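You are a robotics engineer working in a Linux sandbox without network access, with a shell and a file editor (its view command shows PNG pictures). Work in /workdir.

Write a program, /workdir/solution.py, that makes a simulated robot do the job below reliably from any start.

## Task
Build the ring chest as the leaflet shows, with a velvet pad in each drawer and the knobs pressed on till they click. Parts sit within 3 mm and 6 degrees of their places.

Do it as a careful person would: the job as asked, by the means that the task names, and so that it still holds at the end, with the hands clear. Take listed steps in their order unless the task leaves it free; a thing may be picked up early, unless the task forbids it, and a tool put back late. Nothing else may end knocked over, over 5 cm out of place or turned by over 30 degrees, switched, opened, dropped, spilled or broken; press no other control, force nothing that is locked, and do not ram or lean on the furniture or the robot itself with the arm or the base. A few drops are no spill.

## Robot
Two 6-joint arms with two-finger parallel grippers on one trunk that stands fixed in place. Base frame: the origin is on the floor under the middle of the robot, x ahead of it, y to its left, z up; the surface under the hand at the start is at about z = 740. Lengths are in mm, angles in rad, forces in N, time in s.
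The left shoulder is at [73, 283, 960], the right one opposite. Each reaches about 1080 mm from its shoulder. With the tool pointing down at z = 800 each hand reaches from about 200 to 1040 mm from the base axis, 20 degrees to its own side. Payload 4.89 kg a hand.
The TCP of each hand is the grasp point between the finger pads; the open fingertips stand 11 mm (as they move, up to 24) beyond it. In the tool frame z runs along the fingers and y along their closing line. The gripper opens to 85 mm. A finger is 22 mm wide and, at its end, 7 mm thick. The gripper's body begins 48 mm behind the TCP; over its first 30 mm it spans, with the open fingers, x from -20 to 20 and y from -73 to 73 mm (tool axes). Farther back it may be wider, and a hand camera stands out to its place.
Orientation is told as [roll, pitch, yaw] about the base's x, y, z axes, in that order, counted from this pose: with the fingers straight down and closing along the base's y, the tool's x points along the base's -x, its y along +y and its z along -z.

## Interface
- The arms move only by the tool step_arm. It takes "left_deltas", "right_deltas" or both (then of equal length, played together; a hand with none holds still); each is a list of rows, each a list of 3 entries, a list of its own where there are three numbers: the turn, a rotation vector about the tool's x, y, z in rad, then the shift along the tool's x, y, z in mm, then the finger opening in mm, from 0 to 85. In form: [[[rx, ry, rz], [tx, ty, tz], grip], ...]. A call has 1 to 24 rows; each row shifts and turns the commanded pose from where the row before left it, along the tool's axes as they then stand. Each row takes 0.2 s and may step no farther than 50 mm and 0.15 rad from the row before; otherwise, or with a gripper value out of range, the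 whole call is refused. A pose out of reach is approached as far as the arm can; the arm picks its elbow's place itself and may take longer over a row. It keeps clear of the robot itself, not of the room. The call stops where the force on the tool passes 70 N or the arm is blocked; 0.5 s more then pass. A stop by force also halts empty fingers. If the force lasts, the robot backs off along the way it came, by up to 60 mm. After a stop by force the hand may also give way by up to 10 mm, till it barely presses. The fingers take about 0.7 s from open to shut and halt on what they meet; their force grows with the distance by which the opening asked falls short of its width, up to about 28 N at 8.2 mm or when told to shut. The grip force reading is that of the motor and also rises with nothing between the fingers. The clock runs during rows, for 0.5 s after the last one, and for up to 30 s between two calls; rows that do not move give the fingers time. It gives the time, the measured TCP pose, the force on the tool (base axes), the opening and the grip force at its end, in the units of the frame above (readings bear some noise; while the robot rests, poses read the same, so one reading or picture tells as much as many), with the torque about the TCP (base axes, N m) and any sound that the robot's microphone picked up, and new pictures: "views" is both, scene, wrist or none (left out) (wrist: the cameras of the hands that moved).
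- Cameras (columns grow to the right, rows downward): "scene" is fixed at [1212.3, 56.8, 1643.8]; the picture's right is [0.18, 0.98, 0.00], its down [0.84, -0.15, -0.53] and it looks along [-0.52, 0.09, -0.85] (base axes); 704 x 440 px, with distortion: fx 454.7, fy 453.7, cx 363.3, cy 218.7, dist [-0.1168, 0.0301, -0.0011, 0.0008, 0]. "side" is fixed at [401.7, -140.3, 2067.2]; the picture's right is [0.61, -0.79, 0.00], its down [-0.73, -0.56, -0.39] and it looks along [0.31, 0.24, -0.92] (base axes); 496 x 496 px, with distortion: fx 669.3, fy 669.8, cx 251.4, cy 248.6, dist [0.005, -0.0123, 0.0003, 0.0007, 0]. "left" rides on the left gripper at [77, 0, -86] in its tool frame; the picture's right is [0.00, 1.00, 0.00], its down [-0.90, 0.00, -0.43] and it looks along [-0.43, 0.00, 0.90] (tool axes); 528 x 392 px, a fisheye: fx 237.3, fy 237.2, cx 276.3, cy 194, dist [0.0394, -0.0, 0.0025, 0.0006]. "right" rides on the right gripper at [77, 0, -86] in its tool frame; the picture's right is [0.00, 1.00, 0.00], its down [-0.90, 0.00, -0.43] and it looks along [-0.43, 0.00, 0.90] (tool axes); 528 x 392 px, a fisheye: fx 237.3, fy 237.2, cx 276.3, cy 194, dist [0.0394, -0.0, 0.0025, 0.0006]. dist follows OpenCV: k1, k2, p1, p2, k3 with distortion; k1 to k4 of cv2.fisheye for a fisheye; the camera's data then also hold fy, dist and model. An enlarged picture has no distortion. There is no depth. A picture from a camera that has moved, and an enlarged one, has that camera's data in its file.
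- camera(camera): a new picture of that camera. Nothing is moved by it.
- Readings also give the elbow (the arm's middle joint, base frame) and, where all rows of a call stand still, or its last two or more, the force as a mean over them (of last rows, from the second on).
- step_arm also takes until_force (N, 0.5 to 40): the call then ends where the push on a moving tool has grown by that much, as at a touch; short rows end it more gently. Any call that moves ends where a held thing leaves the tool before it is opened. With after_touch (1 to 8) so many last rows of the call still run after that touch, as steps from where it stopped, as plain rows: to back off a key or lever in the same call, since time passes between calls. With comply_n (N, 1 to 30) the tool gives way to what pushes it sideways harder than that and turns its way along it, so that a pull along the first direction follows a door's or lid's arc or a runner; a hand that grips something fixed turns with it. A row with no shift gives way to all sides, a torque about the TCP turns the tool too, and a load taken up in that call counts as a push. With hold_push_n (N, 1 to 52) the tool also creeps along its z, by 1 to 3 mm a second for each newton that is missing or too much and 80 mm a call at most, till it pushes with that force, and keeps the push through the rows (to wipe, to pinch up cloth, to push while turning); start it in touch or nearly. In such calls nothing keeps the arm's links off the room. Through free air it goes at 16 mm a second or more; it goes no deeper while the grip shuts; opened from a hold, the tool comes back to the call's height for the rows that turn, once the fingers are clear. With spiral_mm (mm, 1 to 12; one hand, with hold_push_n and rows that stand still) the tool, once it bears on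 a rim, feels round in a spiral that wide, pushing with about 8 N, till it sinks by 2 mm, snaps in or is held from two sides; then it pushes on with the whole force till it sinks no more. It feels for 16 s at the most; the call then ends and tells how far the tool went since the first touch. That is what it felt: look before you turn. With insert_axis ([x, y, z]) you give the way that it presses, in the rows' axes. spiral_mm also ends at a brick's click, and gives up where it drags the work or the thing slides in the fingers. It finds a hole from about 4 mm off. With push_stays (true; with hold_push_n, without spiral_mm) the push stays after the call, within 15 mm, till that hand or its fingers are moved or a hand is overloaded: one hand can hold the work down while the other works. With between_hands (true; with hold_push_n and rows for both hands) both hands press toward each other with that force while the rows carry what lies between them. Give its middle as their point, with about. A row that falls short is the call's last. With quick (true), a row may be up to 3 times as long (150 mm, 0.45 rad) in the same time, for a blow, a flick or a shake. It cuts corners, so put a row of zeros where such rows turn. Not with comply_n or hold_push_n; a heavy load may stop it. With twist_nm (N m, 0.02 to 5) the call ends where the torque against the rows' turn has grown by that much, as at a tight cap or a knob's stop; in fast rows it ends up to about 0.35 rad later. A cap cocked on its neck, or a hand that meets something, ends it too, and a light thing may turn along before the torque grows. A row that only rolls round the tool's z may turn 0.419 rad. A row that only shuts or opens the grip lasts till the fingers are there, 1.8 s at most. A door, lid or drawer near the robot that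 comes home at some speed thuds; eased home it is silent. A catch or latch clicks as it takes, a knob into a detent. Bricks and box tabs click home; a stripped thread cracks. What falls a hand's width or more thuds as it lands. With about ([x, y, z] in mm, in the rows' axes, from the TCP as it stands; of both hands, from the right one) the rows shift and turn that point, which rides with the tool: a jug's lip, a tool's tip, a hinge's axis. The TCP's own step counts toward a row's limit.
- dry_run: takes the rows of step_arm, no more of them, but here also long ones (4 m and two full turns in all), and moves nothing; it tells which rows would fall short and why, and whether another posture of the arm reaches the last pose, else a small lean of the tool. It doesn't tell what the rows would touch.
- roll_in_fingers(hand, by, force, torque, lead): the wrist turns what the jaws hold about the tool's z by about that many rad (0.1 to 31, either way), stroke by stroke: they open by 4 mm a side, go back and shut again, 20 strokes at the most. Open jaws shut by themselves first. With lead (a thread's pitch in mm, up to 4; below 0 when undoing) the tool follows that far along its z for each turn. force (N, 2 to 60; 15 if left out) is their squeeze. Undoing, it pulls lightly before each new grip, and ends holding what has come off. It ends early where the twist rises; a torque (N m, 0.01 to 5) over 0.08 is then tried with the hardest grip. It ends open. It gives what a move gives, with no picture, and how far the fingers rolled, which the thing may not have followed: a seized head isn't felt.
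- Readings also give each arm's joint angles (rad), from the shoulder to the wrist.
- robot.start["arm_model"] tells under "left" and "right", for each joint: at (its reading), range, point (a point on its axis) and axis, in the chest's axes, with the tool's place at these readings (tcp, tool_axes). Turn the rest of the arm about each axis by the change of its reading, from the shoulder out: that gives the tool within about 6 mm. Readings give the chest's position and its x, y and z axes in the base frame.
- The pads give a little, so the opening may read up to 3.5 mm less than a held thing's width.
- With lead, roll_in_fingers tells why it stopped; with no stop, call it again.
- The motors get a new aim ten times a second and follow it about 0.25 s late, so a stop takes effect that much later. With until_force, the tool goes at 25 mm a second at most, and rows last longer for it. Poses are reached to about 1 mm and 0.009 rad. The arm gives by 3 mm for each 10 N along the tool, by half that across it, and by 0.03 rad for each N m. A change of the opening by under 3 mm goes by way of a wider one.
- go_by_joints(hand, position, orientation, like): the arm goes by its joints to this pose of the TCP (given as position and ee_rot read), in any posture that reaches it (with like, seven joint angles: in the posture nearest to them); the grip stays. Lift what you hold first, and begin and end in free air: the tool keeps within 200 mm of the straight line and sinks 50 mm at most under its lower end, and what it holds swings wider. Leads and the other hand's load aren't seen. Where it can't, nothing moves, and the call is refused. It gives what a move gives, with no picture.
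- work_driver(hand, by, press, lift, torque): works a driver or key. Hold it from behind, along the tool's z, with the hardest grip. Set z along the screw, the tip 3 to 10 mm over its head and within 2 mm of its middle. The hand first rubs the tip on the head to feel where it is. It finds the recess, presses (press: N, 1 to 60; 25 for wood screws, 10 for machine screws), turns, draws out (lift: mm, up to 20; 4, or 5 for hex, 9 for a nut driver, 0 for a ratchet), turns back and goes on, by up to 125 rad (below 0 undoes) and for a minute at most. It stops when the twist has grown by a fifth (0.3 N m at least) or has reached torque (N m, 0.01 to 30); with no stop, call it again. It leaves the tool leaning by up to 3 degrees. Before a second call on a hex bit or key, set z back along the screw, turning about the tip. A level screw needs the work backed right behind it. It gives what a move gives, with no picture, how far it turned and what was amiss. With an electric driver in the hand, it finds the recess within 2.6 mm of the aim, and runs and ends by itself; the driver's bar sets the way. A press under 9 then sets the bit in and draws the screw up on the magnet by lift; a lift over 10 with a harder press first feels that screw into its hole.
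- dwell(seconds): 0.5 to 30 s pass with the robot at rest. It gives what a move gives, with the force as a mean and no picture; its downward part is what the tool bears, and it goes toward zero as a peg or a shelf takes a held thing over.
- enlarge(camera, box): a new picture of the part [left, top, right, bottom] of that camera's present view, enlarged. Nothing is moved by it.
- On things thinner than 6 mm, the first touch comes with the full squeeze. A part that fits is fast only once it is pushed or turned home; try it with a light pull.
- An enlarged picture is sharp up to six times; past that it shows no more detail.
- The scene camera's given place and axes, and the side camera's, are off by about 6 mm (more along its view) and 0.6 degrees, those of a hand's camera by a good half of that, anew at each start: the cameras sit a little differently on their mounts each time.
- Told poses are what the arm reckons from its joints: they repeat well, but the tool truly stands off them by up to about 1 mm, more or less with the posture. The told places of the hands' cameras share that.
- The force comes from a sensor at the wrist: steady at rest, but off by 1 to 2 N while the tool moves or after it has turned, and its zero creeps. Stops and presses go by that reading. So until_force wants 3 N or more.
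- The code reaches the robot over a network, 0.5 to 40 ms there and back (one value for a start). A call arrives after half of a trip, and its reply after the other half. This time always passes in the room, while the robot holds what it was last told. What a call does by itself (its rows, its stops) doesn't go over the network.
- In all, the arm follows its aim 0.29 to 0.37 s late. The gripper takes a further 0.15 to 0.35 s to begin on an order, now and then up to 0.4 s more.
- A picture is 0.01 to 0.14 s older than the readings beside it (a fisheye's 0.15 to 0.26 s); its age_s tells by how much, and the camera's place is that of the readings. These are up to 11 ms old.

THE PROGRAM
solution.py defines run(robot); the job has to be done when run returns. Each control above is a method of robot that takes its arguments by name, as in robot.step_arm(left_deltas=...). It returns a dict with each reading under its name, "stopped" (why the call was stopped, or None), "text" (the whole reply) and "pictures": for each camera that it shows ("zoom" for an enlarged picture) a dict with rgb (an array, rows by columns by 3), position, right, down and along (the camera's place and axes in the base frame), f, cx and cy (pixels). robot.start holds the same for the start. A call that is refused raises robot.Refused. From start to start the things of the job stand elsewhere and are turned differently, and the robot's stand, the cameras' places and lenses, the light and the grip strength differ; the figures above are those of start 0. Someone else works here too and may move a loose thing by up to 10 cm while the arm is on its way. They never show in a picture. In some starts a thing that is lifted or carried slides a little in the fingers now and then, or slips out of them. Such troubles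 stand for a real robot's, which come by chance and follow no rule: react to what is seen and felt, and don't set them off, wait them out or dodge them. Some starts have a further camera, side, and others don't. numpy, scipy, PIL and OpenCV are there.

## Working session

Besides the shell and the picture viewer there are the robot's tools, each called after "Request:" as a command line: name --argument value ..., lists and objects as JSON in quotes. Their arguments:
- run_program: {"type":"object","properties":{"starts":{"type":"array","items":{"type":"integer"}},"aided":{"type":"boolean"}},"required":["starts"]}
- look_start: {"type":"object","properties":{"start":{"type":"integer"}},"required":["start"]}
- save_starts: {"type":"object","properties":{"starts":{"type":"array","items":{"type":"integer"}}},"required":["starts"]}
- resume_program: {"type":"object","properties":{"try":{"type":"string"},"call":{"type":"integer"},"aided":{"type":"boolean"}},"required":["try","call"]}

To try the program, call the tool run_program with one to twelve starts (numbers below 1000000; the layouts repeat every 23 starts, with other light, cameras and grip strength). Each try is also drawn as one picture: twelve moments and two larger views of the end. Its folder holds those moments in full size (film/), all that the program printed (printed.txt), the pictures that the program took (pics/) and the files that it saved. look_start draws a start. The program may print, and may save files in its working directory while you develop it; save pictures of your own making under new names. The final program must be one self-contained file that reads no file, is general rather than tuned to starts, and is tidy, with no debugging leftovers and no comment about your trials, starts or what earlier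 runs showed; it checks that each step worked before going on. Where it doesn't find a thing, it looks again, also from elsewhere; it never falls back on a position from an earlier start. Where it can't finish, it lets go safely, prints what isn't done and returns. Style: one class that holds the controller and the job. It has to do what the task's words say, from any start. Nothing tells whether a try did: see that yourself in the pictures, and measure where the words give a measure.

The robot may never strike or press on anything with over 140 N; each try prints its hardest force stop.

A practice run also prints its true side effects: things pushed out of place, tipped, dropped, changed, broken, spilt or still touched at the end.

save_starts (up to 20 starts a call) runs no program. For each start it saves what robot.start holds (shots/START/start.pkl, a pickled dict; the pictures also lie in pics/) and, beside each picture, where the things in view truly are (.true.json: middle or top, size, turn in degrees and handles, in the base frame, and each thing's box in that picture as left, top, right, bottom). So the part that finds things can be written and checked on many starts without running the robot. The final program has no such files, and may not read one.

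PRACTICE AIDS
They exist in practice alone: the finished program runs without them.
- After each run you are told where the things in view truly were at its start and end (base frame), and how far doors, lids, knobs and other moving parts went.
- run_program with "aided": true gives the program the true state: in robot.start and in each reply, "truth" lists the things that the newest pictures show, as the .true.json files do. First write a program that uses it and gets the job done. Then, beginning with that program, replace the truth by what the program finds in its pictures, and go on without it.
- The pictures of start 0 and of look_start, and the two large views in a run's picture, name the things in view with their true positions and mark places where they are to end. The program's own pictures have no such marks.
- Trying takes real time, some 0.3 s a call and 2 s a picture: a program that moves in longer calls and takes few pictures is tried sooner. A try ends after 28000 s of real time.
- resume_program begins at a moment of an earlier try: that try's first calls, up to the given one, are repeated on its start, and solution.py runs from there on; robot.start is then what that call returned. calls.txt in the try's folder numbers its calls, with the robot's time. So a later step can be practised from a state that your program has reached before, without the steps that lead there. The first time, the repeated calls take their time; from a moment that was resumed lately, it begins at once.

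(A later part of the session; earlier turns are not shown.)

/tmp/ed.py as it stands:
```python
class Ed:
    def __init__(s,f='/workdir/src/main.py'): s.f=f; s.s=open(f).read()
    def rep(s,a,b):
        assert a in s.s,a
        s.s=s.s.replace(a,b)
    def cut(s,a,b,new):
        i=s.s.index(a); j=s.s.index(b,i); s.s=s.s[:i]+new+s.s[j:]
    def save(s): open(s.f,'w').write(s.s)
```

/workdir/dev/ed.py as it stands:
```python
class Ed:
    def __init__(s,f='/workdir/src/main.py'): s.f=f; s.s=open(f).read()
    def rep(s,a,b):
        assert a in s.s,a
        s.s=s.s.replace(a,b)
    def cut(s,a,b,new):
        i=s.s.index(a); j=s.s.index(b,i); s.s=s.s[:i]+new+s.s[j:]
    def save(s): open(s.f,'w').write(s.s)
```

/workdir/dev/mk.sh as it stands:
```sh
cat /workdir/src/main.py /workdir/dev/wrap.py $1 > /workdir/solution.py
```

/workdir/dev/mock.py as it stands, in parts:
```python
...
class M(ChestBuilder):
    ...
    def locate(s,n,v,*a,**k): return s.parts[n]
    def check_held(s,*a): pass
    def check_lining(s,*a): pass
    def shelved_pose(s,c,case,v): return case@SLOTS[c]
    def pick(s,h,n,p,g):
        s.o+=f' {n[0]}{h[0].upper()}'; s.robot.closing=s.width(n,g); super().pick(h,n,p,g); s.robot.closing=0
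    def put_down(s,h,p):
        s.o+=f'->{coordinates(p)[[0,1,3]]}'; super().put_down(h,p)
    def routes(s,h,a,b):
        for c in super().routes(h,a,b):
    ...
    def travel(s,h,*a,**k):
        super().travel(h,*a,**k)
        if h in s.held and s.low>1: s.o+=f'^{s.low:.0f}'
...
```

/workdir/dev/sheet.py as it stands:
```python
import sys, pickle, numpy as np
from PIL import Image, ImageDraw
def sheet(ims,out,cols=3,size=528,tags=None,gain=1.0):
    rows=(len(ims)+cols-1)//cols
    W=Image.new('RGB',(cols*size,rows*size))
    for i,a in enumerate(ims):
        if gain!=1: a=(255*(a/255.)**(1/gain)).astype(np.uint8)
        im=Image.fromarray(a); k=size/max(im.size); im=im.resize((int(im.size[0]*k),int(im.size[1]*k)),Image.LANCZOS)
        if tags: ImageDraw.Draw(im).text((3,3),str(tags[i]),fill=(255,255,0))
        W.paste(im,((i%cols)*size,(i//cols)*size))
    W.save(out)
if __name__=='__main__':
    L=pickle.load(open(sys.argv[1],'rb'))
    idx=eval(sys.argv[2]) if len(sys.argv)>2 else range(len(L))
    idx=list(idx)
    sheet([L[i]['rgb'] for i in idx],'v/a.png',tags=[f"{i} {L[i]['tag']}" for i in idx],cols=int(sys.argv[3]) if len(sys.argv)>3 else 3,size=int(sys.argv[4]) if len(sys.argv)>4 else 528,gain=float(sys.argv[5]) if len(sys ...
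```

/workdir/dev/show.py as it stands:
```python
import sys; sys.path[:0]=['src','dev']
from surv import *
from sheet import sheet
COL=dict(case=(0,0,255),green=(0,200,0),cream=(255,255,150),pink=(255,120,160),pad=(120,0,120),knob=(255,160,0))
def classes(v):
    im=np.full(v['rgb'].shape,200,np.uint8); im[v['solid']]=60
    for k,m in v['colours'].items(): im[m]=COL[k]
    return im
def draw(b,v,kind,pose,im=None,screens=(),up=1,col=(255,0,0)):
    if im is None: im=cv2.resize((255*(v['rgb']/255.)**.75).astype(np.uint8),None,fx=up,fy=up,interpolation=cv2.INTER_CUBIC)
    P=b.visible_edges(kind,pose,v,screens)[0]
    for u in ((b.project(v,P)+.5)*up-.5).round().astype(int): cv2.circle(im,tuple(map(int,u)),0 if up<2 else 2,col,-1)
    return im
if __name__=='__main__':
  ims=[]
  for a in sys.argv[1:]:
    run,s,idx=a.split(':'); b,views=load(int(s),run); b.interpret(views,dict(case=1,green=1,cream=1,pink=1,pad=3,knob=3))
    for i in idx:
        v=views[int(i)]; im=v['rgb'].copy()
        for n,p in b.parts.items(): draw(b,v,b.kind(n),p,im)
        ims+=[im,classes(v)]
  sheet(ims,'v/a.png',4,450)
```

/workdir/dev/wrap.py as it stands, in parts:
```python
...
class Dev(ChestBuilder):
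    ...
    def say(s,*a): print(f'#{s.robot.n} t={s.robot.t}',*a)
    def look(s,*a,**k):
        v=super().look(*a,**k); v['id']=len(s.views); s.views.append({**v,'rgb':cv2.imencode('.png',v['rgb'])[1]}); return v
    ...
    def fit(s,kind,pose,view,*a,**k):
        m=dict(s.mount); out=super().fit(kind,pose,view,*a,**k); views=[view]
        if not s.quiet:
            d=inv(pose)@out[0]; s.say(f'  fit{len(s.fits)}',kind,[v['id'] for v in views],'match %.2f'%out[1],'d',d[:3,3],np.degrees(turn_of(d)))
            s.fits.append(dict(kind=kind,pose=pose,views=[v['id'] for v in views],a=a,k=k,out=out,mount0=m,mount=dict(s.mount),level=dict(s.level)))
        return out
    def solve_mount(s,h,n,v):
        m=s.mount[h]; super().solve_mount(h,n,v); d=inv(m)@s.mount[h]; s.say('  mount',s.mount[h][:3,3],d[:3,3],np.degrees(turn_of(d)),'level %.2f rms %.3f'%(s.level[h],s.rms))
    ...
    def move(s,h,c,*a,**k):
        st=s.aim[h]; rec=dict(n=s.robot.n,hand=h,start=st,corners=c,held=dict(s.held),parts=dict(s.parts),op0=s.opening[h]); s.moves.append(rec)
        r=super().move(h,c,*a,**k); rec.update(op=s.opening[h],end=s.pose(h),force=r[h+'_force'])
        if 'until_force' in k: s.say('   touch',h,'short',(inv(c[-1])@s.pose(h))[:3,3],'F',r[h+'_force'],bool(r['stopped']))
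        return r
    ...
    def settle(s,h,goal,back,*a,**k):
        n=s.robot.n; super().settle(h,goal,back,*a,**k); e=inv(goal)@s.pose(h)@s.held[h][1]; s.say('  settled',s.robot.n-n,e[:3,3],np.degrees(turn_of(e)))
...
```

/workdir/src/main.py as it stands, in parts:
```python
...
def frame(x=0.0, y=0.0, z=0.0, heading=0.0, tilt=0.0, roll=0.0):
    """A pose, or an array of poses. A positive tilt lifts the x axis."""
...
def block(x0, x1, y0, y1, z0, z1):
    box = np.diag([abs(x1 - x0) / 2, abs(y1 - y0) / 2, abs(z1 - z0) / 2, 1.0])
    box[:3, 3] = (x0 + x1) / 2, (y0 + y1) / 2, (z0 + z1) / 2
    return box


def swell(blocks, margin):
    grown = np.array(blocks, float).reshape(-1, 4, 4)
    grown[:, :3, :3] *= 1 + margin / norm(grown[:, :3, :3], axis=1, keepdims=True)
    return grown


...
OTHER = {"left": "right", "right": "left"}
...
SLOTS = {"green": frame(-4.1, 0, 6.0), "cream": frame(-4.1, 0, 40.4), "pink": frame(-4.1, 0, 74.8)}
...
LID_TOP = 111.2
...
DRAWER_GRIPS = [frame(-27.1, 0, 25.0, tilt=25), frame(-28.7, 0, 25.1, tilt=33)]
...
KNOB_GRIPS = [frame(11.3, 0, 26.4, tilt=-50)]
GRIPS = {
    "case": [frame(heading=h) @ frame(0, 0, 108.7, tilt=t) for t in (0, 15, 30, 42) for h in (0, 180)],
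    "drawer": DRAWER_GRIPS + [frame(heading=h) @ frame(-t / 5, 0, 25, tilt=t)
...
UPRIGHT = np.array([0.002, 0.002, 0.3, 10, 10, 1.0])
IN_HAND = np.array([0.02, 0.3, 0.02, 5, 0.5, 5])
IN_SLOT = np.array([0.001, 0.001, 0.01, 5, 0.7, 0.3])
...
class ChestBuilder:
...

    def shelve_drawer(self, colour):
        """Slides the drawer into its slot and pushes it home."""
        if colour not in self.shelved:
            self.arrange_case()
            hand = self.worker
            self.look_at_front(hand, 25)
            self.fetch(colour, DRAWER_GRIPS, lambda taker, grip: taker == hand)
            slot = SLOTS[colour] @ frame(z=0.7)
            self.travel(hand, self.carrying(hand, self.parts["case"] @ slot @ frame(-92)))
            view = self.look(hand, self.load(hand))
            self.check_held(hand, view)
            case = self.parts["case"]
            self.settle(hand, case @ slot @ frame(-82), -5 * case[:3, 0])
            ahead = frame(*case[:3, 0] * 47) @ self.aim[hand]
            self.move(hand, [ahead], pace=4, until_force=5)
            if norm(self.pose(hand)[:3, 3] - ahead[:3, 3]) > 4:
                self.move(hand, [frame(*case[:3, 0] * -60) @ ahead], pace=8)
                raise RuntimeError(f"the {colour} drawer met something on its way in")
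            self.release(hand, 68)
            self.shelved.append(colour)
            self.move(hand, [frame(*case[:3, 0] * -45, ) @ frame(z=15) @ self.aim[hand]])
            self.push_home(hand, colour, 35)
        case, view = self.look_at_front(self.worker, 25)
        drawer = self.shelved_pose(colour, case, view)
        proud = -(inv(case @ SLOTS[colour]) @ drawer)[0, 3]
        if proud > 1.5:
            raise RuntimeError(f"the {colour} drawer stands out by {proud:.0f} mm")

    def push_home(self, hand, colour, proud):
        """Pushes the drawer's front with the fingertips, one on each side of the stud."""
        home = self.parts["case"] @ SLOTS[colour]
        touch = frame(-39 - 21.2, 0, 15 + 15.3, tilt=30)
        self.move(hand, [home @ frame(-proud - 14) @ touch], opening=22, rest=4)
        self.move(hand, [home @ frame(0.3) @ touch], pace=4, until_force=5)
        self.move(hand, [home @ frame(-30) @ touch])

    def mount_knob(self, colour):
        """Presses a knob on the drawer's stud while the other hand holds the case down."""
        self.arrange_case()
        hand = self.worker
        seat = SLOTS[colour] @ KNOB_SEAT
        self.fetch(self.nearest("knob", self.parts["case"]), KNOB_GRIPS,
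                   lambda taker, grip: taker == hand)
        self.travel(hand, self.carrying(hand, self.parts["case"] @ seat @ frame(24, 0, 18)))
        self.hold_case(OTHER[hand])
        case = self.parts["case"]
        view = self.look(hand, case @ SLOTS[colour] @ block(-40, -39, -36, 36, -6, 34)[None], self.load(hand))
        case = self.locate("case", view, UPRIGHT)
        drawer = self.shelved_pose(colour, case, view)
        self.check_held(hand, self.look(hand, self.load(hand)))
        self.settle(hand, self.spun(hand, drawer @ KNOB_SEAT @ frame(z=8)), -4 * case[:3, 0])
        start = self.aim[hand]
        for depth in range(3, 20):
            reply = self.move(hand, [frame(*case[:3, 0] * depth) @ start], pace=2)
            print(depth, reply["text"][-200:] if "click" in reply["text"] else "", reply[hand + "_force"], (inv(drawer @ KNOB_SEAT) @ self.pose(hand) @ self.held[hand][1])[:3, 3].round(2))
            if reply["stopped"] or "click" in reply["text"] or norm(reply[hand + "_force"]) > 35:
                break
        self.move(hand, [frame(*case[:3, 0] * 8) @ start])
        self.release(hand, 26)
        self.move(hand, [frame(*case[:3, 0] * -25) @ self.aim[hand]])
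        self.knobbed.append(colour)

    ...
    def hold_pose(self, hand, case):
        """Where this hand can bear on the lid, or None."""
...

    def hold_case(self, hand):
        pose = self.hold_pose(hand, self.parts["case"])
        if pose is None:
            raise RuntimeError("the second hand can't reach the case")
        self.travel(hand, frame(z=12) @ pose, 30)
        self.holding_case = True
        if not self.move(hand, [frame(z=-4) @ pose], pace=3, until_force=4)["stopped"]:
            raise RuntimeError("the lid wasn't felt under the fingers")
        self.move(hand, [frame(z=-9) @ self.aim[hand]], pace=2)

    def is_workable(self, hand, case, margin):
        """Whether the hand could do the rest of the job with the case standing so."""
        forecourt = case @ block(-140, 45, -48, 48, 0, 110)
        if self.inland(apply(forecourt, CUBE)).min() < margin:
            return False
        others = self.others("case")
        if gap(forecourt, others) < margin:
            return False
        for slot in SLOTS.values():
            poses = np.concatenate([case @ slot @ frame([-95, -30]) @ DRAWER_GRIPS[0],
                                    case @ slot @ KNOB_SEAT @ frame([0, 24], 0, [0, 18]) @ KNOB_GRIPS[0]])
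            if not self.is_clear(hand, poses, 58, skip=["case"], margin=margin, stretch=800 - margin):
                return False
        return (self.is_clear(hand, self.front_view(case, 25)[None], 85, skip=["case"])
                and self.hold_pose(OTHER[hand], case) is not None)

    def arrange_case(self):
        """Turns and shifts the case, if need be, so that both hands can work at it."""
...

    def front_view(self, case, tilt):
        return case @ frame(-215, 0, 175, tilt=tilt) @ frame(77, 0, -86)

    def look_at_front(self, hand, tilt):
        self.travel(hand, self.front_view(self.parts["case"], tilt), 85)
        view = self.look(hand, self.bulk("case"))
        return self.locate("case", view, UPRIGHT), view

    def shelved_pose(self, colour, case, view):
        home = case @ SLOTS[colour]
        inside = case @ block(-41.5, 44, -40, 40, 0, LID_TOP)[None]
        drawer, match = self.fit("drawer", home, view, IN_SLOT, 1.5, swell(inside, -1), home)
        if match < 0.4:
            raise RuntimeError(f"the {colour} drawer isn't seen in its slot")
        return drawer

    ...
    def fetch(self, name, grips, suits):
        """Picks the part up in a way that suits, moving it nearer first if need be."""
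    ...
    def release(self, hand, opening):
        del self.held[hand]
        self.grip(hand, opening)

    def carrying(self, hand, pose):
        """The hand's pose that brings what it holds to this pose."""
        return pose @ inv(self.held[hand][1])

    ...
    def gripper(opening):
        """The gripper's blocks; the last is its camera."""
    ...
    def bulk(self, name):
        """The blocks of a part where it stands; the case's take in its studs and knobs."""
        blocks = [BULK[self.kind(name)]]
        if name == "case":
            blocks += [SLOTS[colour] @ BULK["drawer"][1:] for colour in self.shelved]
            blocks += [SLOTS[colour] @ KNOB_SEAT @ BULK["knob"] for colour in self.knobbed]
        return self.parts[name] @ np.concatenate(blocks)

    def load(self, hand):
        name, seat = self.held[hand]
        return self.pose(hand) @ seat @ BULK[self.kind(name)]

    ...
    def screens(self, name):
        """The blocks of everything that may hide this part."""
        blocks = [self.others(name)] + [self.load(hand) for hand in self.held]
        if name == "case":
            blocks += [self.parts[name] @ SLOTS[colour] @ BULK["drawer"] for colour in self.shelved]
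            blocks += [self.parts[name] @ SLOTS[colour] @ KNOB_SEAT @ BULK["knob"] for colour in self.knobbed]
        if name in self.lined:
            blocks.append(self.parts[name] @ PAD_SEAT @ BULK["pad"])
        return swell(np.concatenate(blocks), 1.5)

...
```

Request:
run_program --starts '[8]'

```text
start 8: the program ran to its end; ended at 272 s after 128 calls; force stops 0; side effects: none; picture: runs/014_start8/film.png
truly, at the start (base frame, mm): ring chest case middle [790.0, 179.0, 796.0], turned -117.0 degrees; ring drawer middle [728.0, 328.0, 755.0], turned -96.0 degrees; velvet ring pad middle [702.0, -166.0, 751.0], turned -12.0 degrees; ring drawer middle [701.0, 441.0, 755.0], turned -70.0 degrees; velvet ring pad middle [850.0, -167.0, 751.0], turned -95.0 degrees; ring drawer middle [941.0, 288.0, 755.0], turned -98.0 degrees; velvet ring pad middle [887.0, 32.0, 751.0], turned -76.0 degrees; brass drawer knob middle [878.0, 221.0, 748.0], turned 27.0 degrees; brass drawer knob middle [632.0, -45.0, 748.0], turned 92.0 degrees; brass drawer knob middle [903.0, 163.0, 748.0], turned 83.0 degrees
truly, at the end (base frame, mm): ring chest case middle [814.0, 168.0, 796.0], turned -117.0 degrees; ring drawer middle [785.0, 182.0, 761.0], turned -117.0 degrees; velvet ring pad middle [702.0, -166.0, 751.0], turned -12.0 degrees; ring drawer middle [701.0, 441.0, 755.0], turned -70.0 degrees; velvet ring pad middle [850.0, -167.0, 751.0], turned -95.0 degrees; ring drawer middle [941.0, 288.0, 755.0], turned -98.0 degrees; velvet ring pad middle [787.0, 181.0, 760.0], turned -118.0 degrees; brass drawer knob middle [878.0, 221.0, 748.0], turned 27.0 degrees; brass drawer knob middle [632.0, -45.0, 748.0], turned 92.0 degrees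; brass drawer knob middle [903.0, 163.0, 748.0], turned 83.0 degrees
) knob 1(633,-45,1) knob 2(878,222,-1) min 0.82
#67 t=142.2   fit16 case [23] match 0.89 d [-0.28  0.62  0.38] [ 0.07 -0.1   0.21]
#67 t=142.2 pick left green [705.36 331.92 765.28  -5.63  25.    -0.  ]
#70 t=147.7   fit17 drawer [24] match 0.90 d [-0.13 -1.01  0.16] [-0.   -0.   -0.36]
#72 t=151.3    touch left short [ 0.42 -0.03 -0.43] F [-0.2, -0.3, 0.7] False
    width 58.1
#76 t=157.9   fit18 drawer [25] match 0.72 d [-0.33  0.14 -0.06] [ 0.04 -0.15  0.01]
      miss [-0.28 -0.34 -0.39] [-0.02  0.1  -0.17]
      miss [0.67 0.01 0.64] [0.04 0.01 0.34]
      miss [-0.35  0.09 -0.38] [ 0.06 -0.19 -0.19]
      miss [-0.24  0.07 -0.11] [-0.1  -0.05  0.17]
#80 t=169.8   settled 4 [0.25 0.05 0.11] [ 0.07  0.09 -0.17]
#81 t=173.2    touch left short [1.61 0.11 0.81] F [-0.7, 0.4, 0.1] False
#85 t=181.3    touch left short [ 0.91 -0.1   0.38] F [-0.3, 1.0, 0.2] False
#88 t=184.7   fit19 case [26] match 0.36 d [9.02 0.27 0.27] [-0.08  0.04 -0.21]
Trouble: the case isn't where it was seen
#98 t=203.5 survey [27, 28, 29, 30] case(814,168,-27) cream(707,443,20) pink(943,288,-8) pad 0(850,-167,-5) pad 1(702,-166,78) knob 0(903,163,0) knob 1(633,-45,1) knob 2(879,223,-1) min 0.84
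#100 t=209.5   fit21 case [31] match 0.88 d [0.22 0.37 0.65] [ 0.03 -0.07  0.2 ]
#100 t=209.5   fit22 drawer [31] match 0.15 d [ 1.92 -0.09 -0.06] [ 0.   -0.01 -0.03]
Trouble: the green drawer isn't seen in its slot
#111 t=231.6 survey [32, 33, 34, 35] case(815,168,-27) cream(705,442,20) pink(943,288,-10) pad 0(849,-167,-5) pad 1(702,-166,78) knob 0(903,162,0) knob 1(632,-45,2) knob 2(879,223,-1) min 0.80
#113 t=237.5   fit24 case [36] match 0.92 d [-0.2   0.37 -0.06] [ 0.06 -0.06  0.3 ]
#113 t=237.5   fit25 drawer [36] match 0.15 d [ 1.82 -0.02  0.  ] [ 0.    0.   -0.05]
Trouble: the green drawer isn't seen in its slot
#124 t=259.4 survey [37, 38, 39, 40] case(815,168,-27) cream(705,442,20) pink(943,289,-8) pad 0(850,-168,-5) pad 1(702,-166,78) knob 0(903,162,1) knob 1(633,-46,1) knob 2(879,223,-1) min 0.84
#126 t=265.1   fit27 case [41] match 0.89 d [-0.19  0.32  0.29] [ 0.03 -0.09  0.26]
#126 t=265.1   fit28 drawer [41] match 0.00 d [2.37 0.03 0.01] [-0.    0.   -0.01]
Trouble: the green drawer isn't seen in its slot
Not done: the green drawer in the case; the pad in the cream drawer; the cream drawer in the case; the pad in the pink drawer; the pink drawer in the case; the knob on the green drawer; the knob on the cream drawer; the knob on the pink drawer
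END ['green'] ['green'] [] 311
```

```bash
cd /workdir && ls runs/014_start8/film; python3 dev/rep.py '014*' 16 18 19 22
```

```text
00_0s.png
01_23s.png
02_45s.png
03_60s.png
04_82s.png
05_101s.png
06_121s.png
07_151s.png
08_181s.png
09_203s.png
10_241s.png
11_272s.png
```

View /workdir/v/a.png

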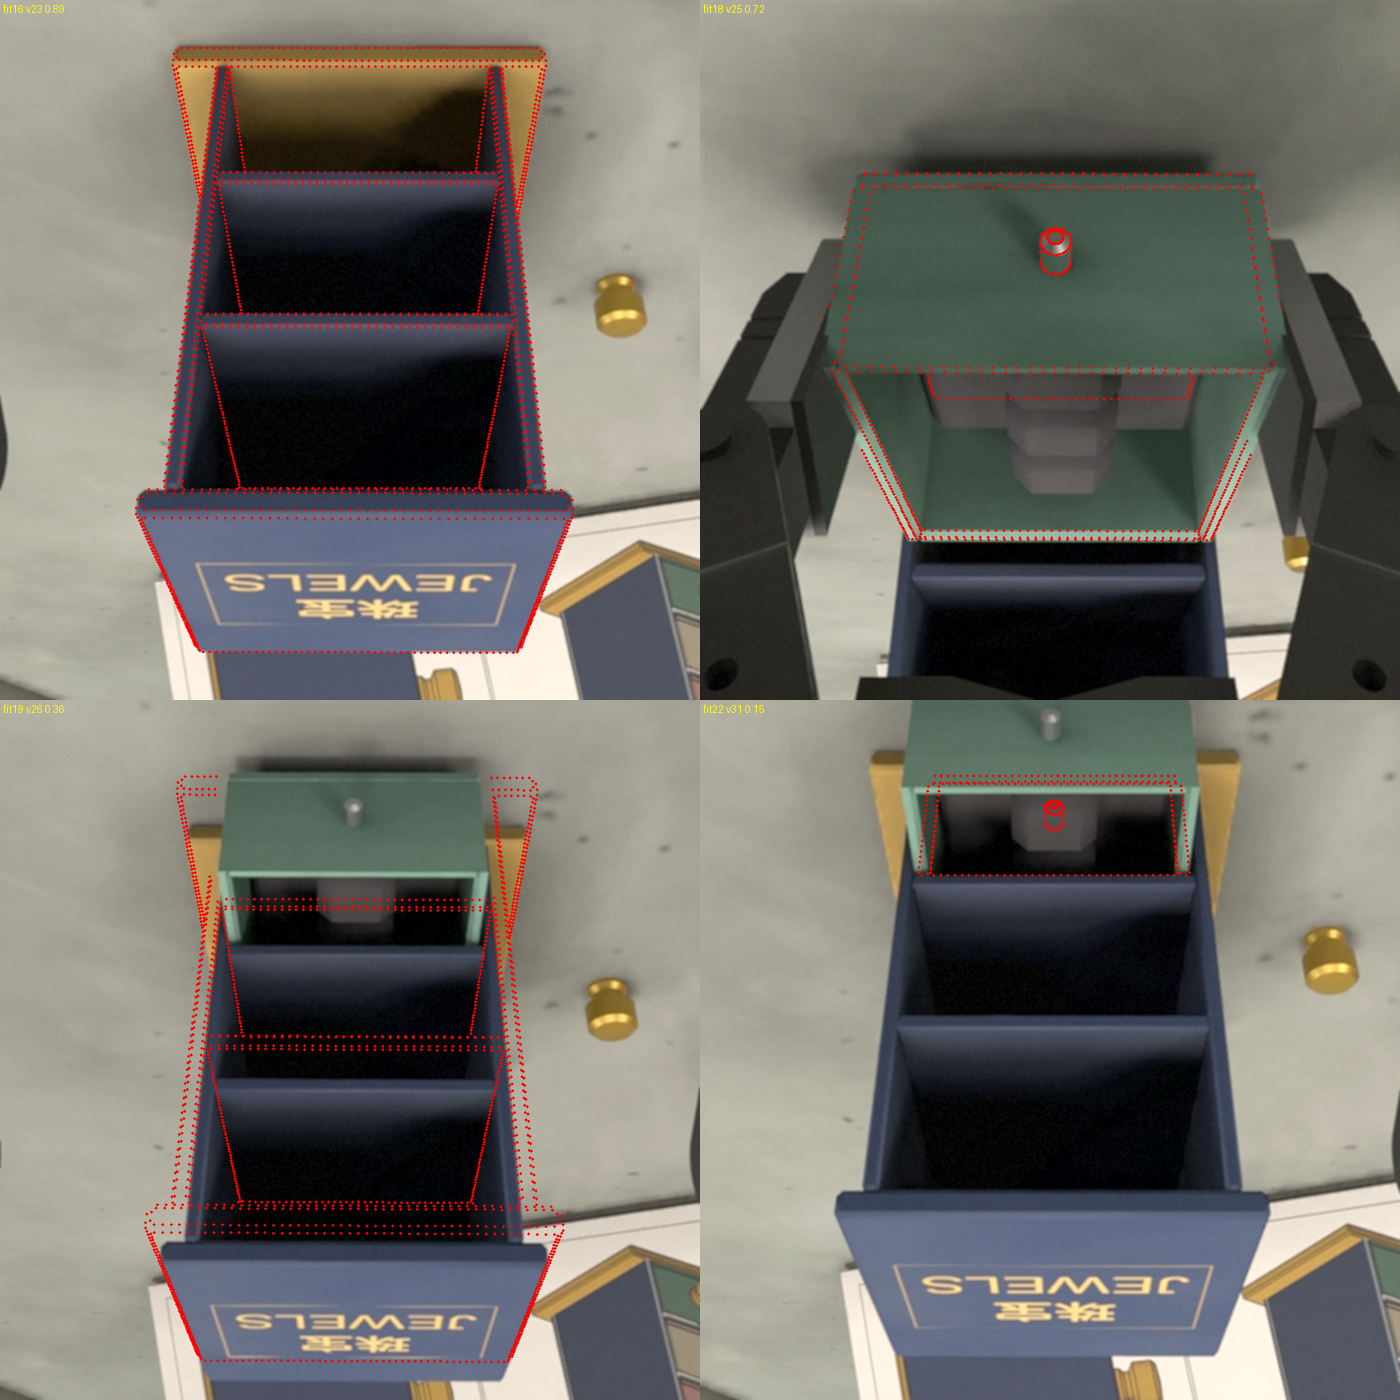

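```bash
cd /workdir && cat > /tmp/e.py <<'E'
import sys; sys.path.insert(0,'dev')
from ed import Ed
e=Ed()
e.cut('''    def shelve_drawer(self, colour):''','''    def mount_knob(''','''    def shelve_drawer(self, colour):
        """Slides the drawer into its slot and pushes it home."""
        if colour not in self.shelved:
            self.insert_drawer(colour)
            self.push_home(colour, 35)
        for _ in range(3):
            case, view = self.look_at_front()
            proud = -(inv(case @ SLOTS[colour]) @ self.shelved_pose(colour, case, view))[0, 3]
            if proud < 1:
                return
            self.push_home(colour, proud)
        raise RuntimeError(f"the {colour} drawer doesn't go home")

    def insert_drawer(self, colour):
        """Carries the drawer more than half way into its slot, and lets it go."""
        self.arrange_case()
        hand = self.worker
        self.look_at_front()
        self.fetch(colour, DRAWER_GRIPS, lambda taker, grip: taker == hand)
        slot = SLOTS[colour] @ frame(z=0.7)
        self.travel(hand, self.carrying(hand, self.parts["case"] @ slot @ frame(-92)))
        self.hold_case()
        view = self.look(hand, self.load(hand), self.bulk("case"))
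        self.check_held(hand, view)
        case = self.locate("case", view, NUDGED)
        self.settle(hand, case @ slot @ frame(-82), -5 * case[:3, 0])
        ahead = frame(*case[:3, 0] * 47) @ self.aim[hand]
        self.move(hand, [ahead], pace=4, until_force=8)
        if norm(self.pose(hand)[:3, 3] - ahead[:3, 3]) > 4:
            self.move(hand, [frame(*case[:3, 0] * -60) @ ahead], pace=8)
            raise RuntimeError(f"the {colour} drawer met something on its way in")
        self.release(hand, 68)
        self.shelved.append(colour)
        self.move(hand, [frame(*case[:3, 0] * -45) @ frame(z=15) @ self.aim[hand]])

    def push_home(self, colour, proud):
        """Pushes the drawer's front with the fingertips, one on each side of the stud."""
        hand = self.worker
        touch = self.parts["case"] @ SLOTS[colour] @ frame([-proud - 14, 3, -30]) @ PUSH
        self.travel(hand, touch[0], 22)
        self.hold_case()
        self.move(hand, [touch[1]], pace=4, until_force=6)
        self.move(hand, [touch[2]])

''')
e.rep('''GRIPS = {
    "case"''','''PUSH = frame(-60.2, 0, 30.3, tilt=30)
GRIPS = {
    "case"''')
e.rep("IN_HAND = ","NUDGED = np.array([1e-4, 1e-4, 0.002, 0.4, 0.4, 0.02])\nIN_HAND = ")
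e.cut('''    def hold_case(self, hand):''','''    def is_workable''','''    def hold_case(self):
        """The second hand bears on the lid until the step is over."""
        if self.holding_case:
            return
        hand = OTHER[self.worker]
        pose = self.hold_pose(hand, self.parts["case"])
        if pose is None:
            raise RuntimeError("the second hand can't reach the case")
        self.travel(hand, frame(z=12) @ pose, 30)
        self.holding_case = True
        if not self.move(hand, [frame(z=-5) @ pose], pace=3, until_force=4)["stopped"]:
            raise RuntimeError("the lid wasn't felt under the fingers")
        print("    hold", self.move(hand, [frame(z=-8) @ self.aim[hand]], pace=2)[hand + "_force"])

''')
e.rep("self.hold_case(OTHER[hand])","self.hold_case()")
e.cut('''    def front_view(''','''    def shelved_pose''','''    def look_at_front(self):
        hand = self.worker
        self.travel(hand, self.parts["case"] @ FRONT_VIEW, 85)
        view = self.look(hand, self.bulk("case"), self.parts["case"] @ block(-85, 0, -30, 30, 6, 36)[None])
        return self.locate("case", view, UPRIGHT), view

''')
e.rep("self.front_view(case, 25)[None]","case @ FRONT_VIEW[None]")
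e.rep("PUSH = frame","FRONT_VIEW = frame(-215, 0, 175, tilt=25) @ frame(77, 0, -86)\nPUSH = frame")
e.rep('''        inside = case @ block(-41.5, 44, -40, 40, 0, LID_TOP)[None]
        drawer, match = self.fit("drawer", home, view, IN_SLOT, 1.5, swell(inside, -1), home)
''','''        inside = case @ block(-40.5, 43, -39, 39, 1, LID_TOP - 1)[None]
        fits = [self.fit("drawer", home @ frame(-proud), view, IN_SLOT, 2, inside, home)
                for proud in range(0, 44, 4)]
        drawer, match = max(fits, key=lambda fit: fit[1])
''')
e.rep('''[self.load(hand) for hand in self.held]
''','''[self.load(hand) for hand in self.held]
        if self.holding_case:
            blocks.append(self.pose(OTHER[self.worker]) @ self.gripper(30))
''')
e.save()
w=Ed('dev/wrap.py')
w.rep("    def solve_mount","""    def shelved_pose(s,c,case,v):
        s.quiet=True
        try: p=super().shelved_pose(c,case,v)
        finally: s.quiet=False
        home=case@SLOTS[c]; s.fit('drawer',p,v,IN_SLOT,1,case@block(-40.5,43,-39,39,1,LID_TOP-1)[None],home); s.say('  in slot',(inv(home)@p)[:3,3]); return p
    def solve_mount""")
w.save()
E
python3 /tmp/e.py && sh dev/mk.sh && python3 dev/mock.py 8 1
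```

```text
8 3s 158c 1526r  pL^120 gL pL^30 cL pL^30 pL kL kL kL
1 3s 168c 1571r  pL^30 cL->[900.  40. -45.] gL pL^30 cL pL^30 pL kL kL kL
```

Request:
run_program --starts '[8]'

```text
start 8: the program ran to its end; ended at 310 s after 146 calls; force stops 0; side effects: rc pad0 on the floor; picture: runs/015_start8/film.png
truly, at the start (base frame, mm): ring chest case middle [790.0, 179.0, 796.0], turned -117.0 degrees; ring drawer middle [728.0, 328.0, 755.0], turned -96.0 degrees; velvet ring pad middle [702.0, -166.0, 751.0], turned -12.0 degrees; ring drawer middle [701.0, 441.0, 755.0], turned -70.0 degrees; velvet ring pad middle [850.0, -167.0, 751.0], turned -95.0 degrees; ring drawer middle [941.0, 288.0, 755.0], turned -98.0 degrees; velvet ring pad middle [887.0, 32.0, 751.0], turned -76.0 degrees; brass drawer knob middle [878.0, 221.0, 748.0], turned 27.0 degrees; brass drawer knob middle [632.0, -45.0, 748.0], turned 92.0 degrees; brass drawer knob middle [903.0, 163.0, 748.0], turned 83.0 degrees
truly, at the end (base frame, mm): ring chest case middle [790.0, 179.0, 796.0], turned -117.0 degrees; ring drawer middle [729.0, 328.0, 755.0], turned -96.0 degrees; velvet ring pad middle [743.0, -627.0, 11.0], turned -100.0 degrees; ring drawer middle [701.0, 441.0, 755.0], turned -70.0 degrees; velvet ring pad middle [850.0, -167.0, 751.0], turned -95.0 degrees; ring drawer middle [941.0, 288.0, 755.0], turned -98.0 degrees; velvet ring pad middle [732.0, 328.0, 754.0], turned -96.0 degrees; brass drawer knob middle [878.0, 221.0, 748.0], turned 27.0 degrees; brass drawer knob middle [632.0, -45.0, 748.0], turned 92.0 degrees; brass drawer knob middle [903.0, 163.0, 748.0], turned 83.0 degrees
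2,20) pink(944,291,-8) pad 0(703,-166,78) pad 1(850,-167,-5) pad 2(733,327,-6) knob 0(903,163,1) knob 1(633,-45,1) knob 2(880,223,-1) min 0.64
#77 t=157.9 pick right pad 0 [ 702.56 -165.62  773.26   77.9    -0.     -0.  ]
#79 t=167.9   fit17 pad [29] match 0.84 d [-0.87 -0.34 -0.27] [0.   0.   0.06]
#81 t=171.5    touch right short [-0.08 -0.41  0.29] F [-0.2, -0.2, 0.0] False
    width 18.2
   #84 t=178.3 step_arm STOP stopped in row 15 (right hand): the held thing left the tool; the commanded pose is now the measured one
Trouble: the pad 0 slipped out of the fingers
#94 t=196.6 survey [30, 31, 32, 33] case(791,179,-27) cream(705,441,21) pink(943,288,-7) pad 0(851,-167,-5) pad 1(712,-236,65) pad 2(733,327,-6) knob 0(903,164,0) knob 1(633,-46,2) knob 2(880,222,-1) min 0.82
#108 t=223.4 survey [30, 31, 32, 33, 34, 35, 36, 37, 38, 39] case(791,179,-27) green(731,326,-6) cream(705,441,21) pink(943,288,-7) pad 0(851,-167,-5) pad 1(712,-235,65) pad 2(580,402,-90) knob 0(903,164,0) knob 1(632,-46,1) knob 2(879,221,0) min 0.60
#108 t=223.4 pick left pad 2 [580.21 402.45 773.33  90.06  -0.    -0.  ]
#111 t=235.2   fit20 pad [40] match 0.17 d [-3.65  6.23 -0.  ] [-0.    0.    0.26]
Trouble: the pad 2 isn't where it was seen
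#121 t=254.6 survey [41, 42, 43, 44] case(791,179,-27) cream(705,441,21) pink(943,289,-7) pad 0(850,-167,-5) pad 1(712,-236,65) pad 2(733,327,-6) knob 0(902,163,0) knob 1(633,-46,2) knob 2(880,222,-1) min 0.81
#135 t=281.3 survey [41, 42, 43, 44, 45, 46, 47, 48, 49, 50] case(791,179,-27) green(746,-574,7) cream(706,442,20) pink(945,291,-7) pad 0(850,-167,-5) pad 1(733,326,-6) pad 2(711,-235,65) knob 0(902,163,0) knob 1(632,-45,1) knob 2(880,222,-1) min 0.61
#135 t=281.3 pick right pad 2 [ 711.32 -235.32  773.22   64.93   -0.      0.  ]
#137 t=290.9   fit23 pad [51] match 0.83 d [-0.71 -0.65 -0.1 ] [ 0.   -0.    0.03]
#139 t=294.4    touch right short [ 0.03 -0.2  -0.07] F [0.0, 0.2, -0.4] False
    width 18.2
#144 t=304.7   fit24 pad [52] match 0.90 d [ 0.02 -0.19  0.31] [-0.13 -0.13  0.18]
#144 t=304.7   fit25 drawer [52] match 0.09 d [-1.59  1.2  -0.  ] [-0.    0.    3.66]
Trouble: the green isn't where it was seen
   #145 t=306.9 step_arm  heard: thud, thud
Not done: the pad in the green drawer; the green drawer in the case; the pad in the cream drawer; the cream drawer in the case; the pad in the pink drawer; the pink drawer in the case; the knob on the green drawer; the knob on the cream drawer; the knob on the pink drawer
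END [] [] [] 297
```

```bash
cd /workdir && sed -n 14,30p runs/015_start8/printed.txt | cut -c1-220; python3 dev/rep.py '015*' 12 13 14 v19 v20 v42
```

```text
#38 t=75.8 pick left pad 2 [882.49  31.09 775.02  13.85  12.     0.  ]
#41 t=87.7   fit10 pad [16] match 0.84 d [1.34 0.6  0.48] [ 0.   -0.    0.16]
#43 t=91.3    touch left short [0.44 0.54 0.21] F [0.4, -0.4, -0.2] False
    width 18.2
#48 t=103.4   fit11 pad [17] match 0.84 d [-0.65  0.1  -0.59] [-0.09 -0.1   0.31]
#48 t=103.4   fit12 drawer [17] match 0.72 d [-0.81  0.13 -0.22] [ 0.    0.   -0.31]
      miss [0.07 0.18 0.2 ] [0.21 0.05 0.05]
#49 t=106.3   settled 1 [-0.05 -0.19 -0.2 ] [-0.2  -0.07 -0.05]
#50 t=109.2    touch left short [0.14 0.35 0.88] F [0.6, -0.1, 2.8] False
#53 t=112.6   fit13 drawer [18] match 0.61 d [ 0.32  0.27 -0.09] [ 0. -0.  0.]
#53 t=112.6   fit14 pad [18] match 0.79 d [-1.9  -0.03  3.03] [-0.97  0.65  0.03]
Trouble: no pad is seen lying in the green drawer
#63 t=130.9 survey [19, 20, 21, 22] case(791,180,-27) cream(705,441,21) pink(943,289,-7) pad 0(850,-167,-5) pad 1(703,-166,78) pad 2(733,327,-6) knob 0(903,163,1) knob 1(633,-46,2) knob 2(880,223,-1) min 0.81
#77 t=157.9 survey [19, 20, 21, 22, 23, 24, 25, 26, 27, 28] case(791,180,-27) green(748,-571,0) cream(705,442,20) pink(944,291,-8) pad 0(703,-166,78) pad 1(850,-167,-5) pad 2(733,327,-6) knob 0(903,163,1) knob 1(633,-45,
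#77 t=157.9 pick right pad 0 [ 702.56 -165.62  773.26   77.9    -0.     -0.  ]
#79 t=167.9   fit17 pad [29] match 0.84 d [-0.87 -0.34 -0.27] [0.   0.   0.06]
#81 t=171.5    touch right short [-0.08 -0.41  0.29] F [-0.2, -0.2, 0.0] False
```

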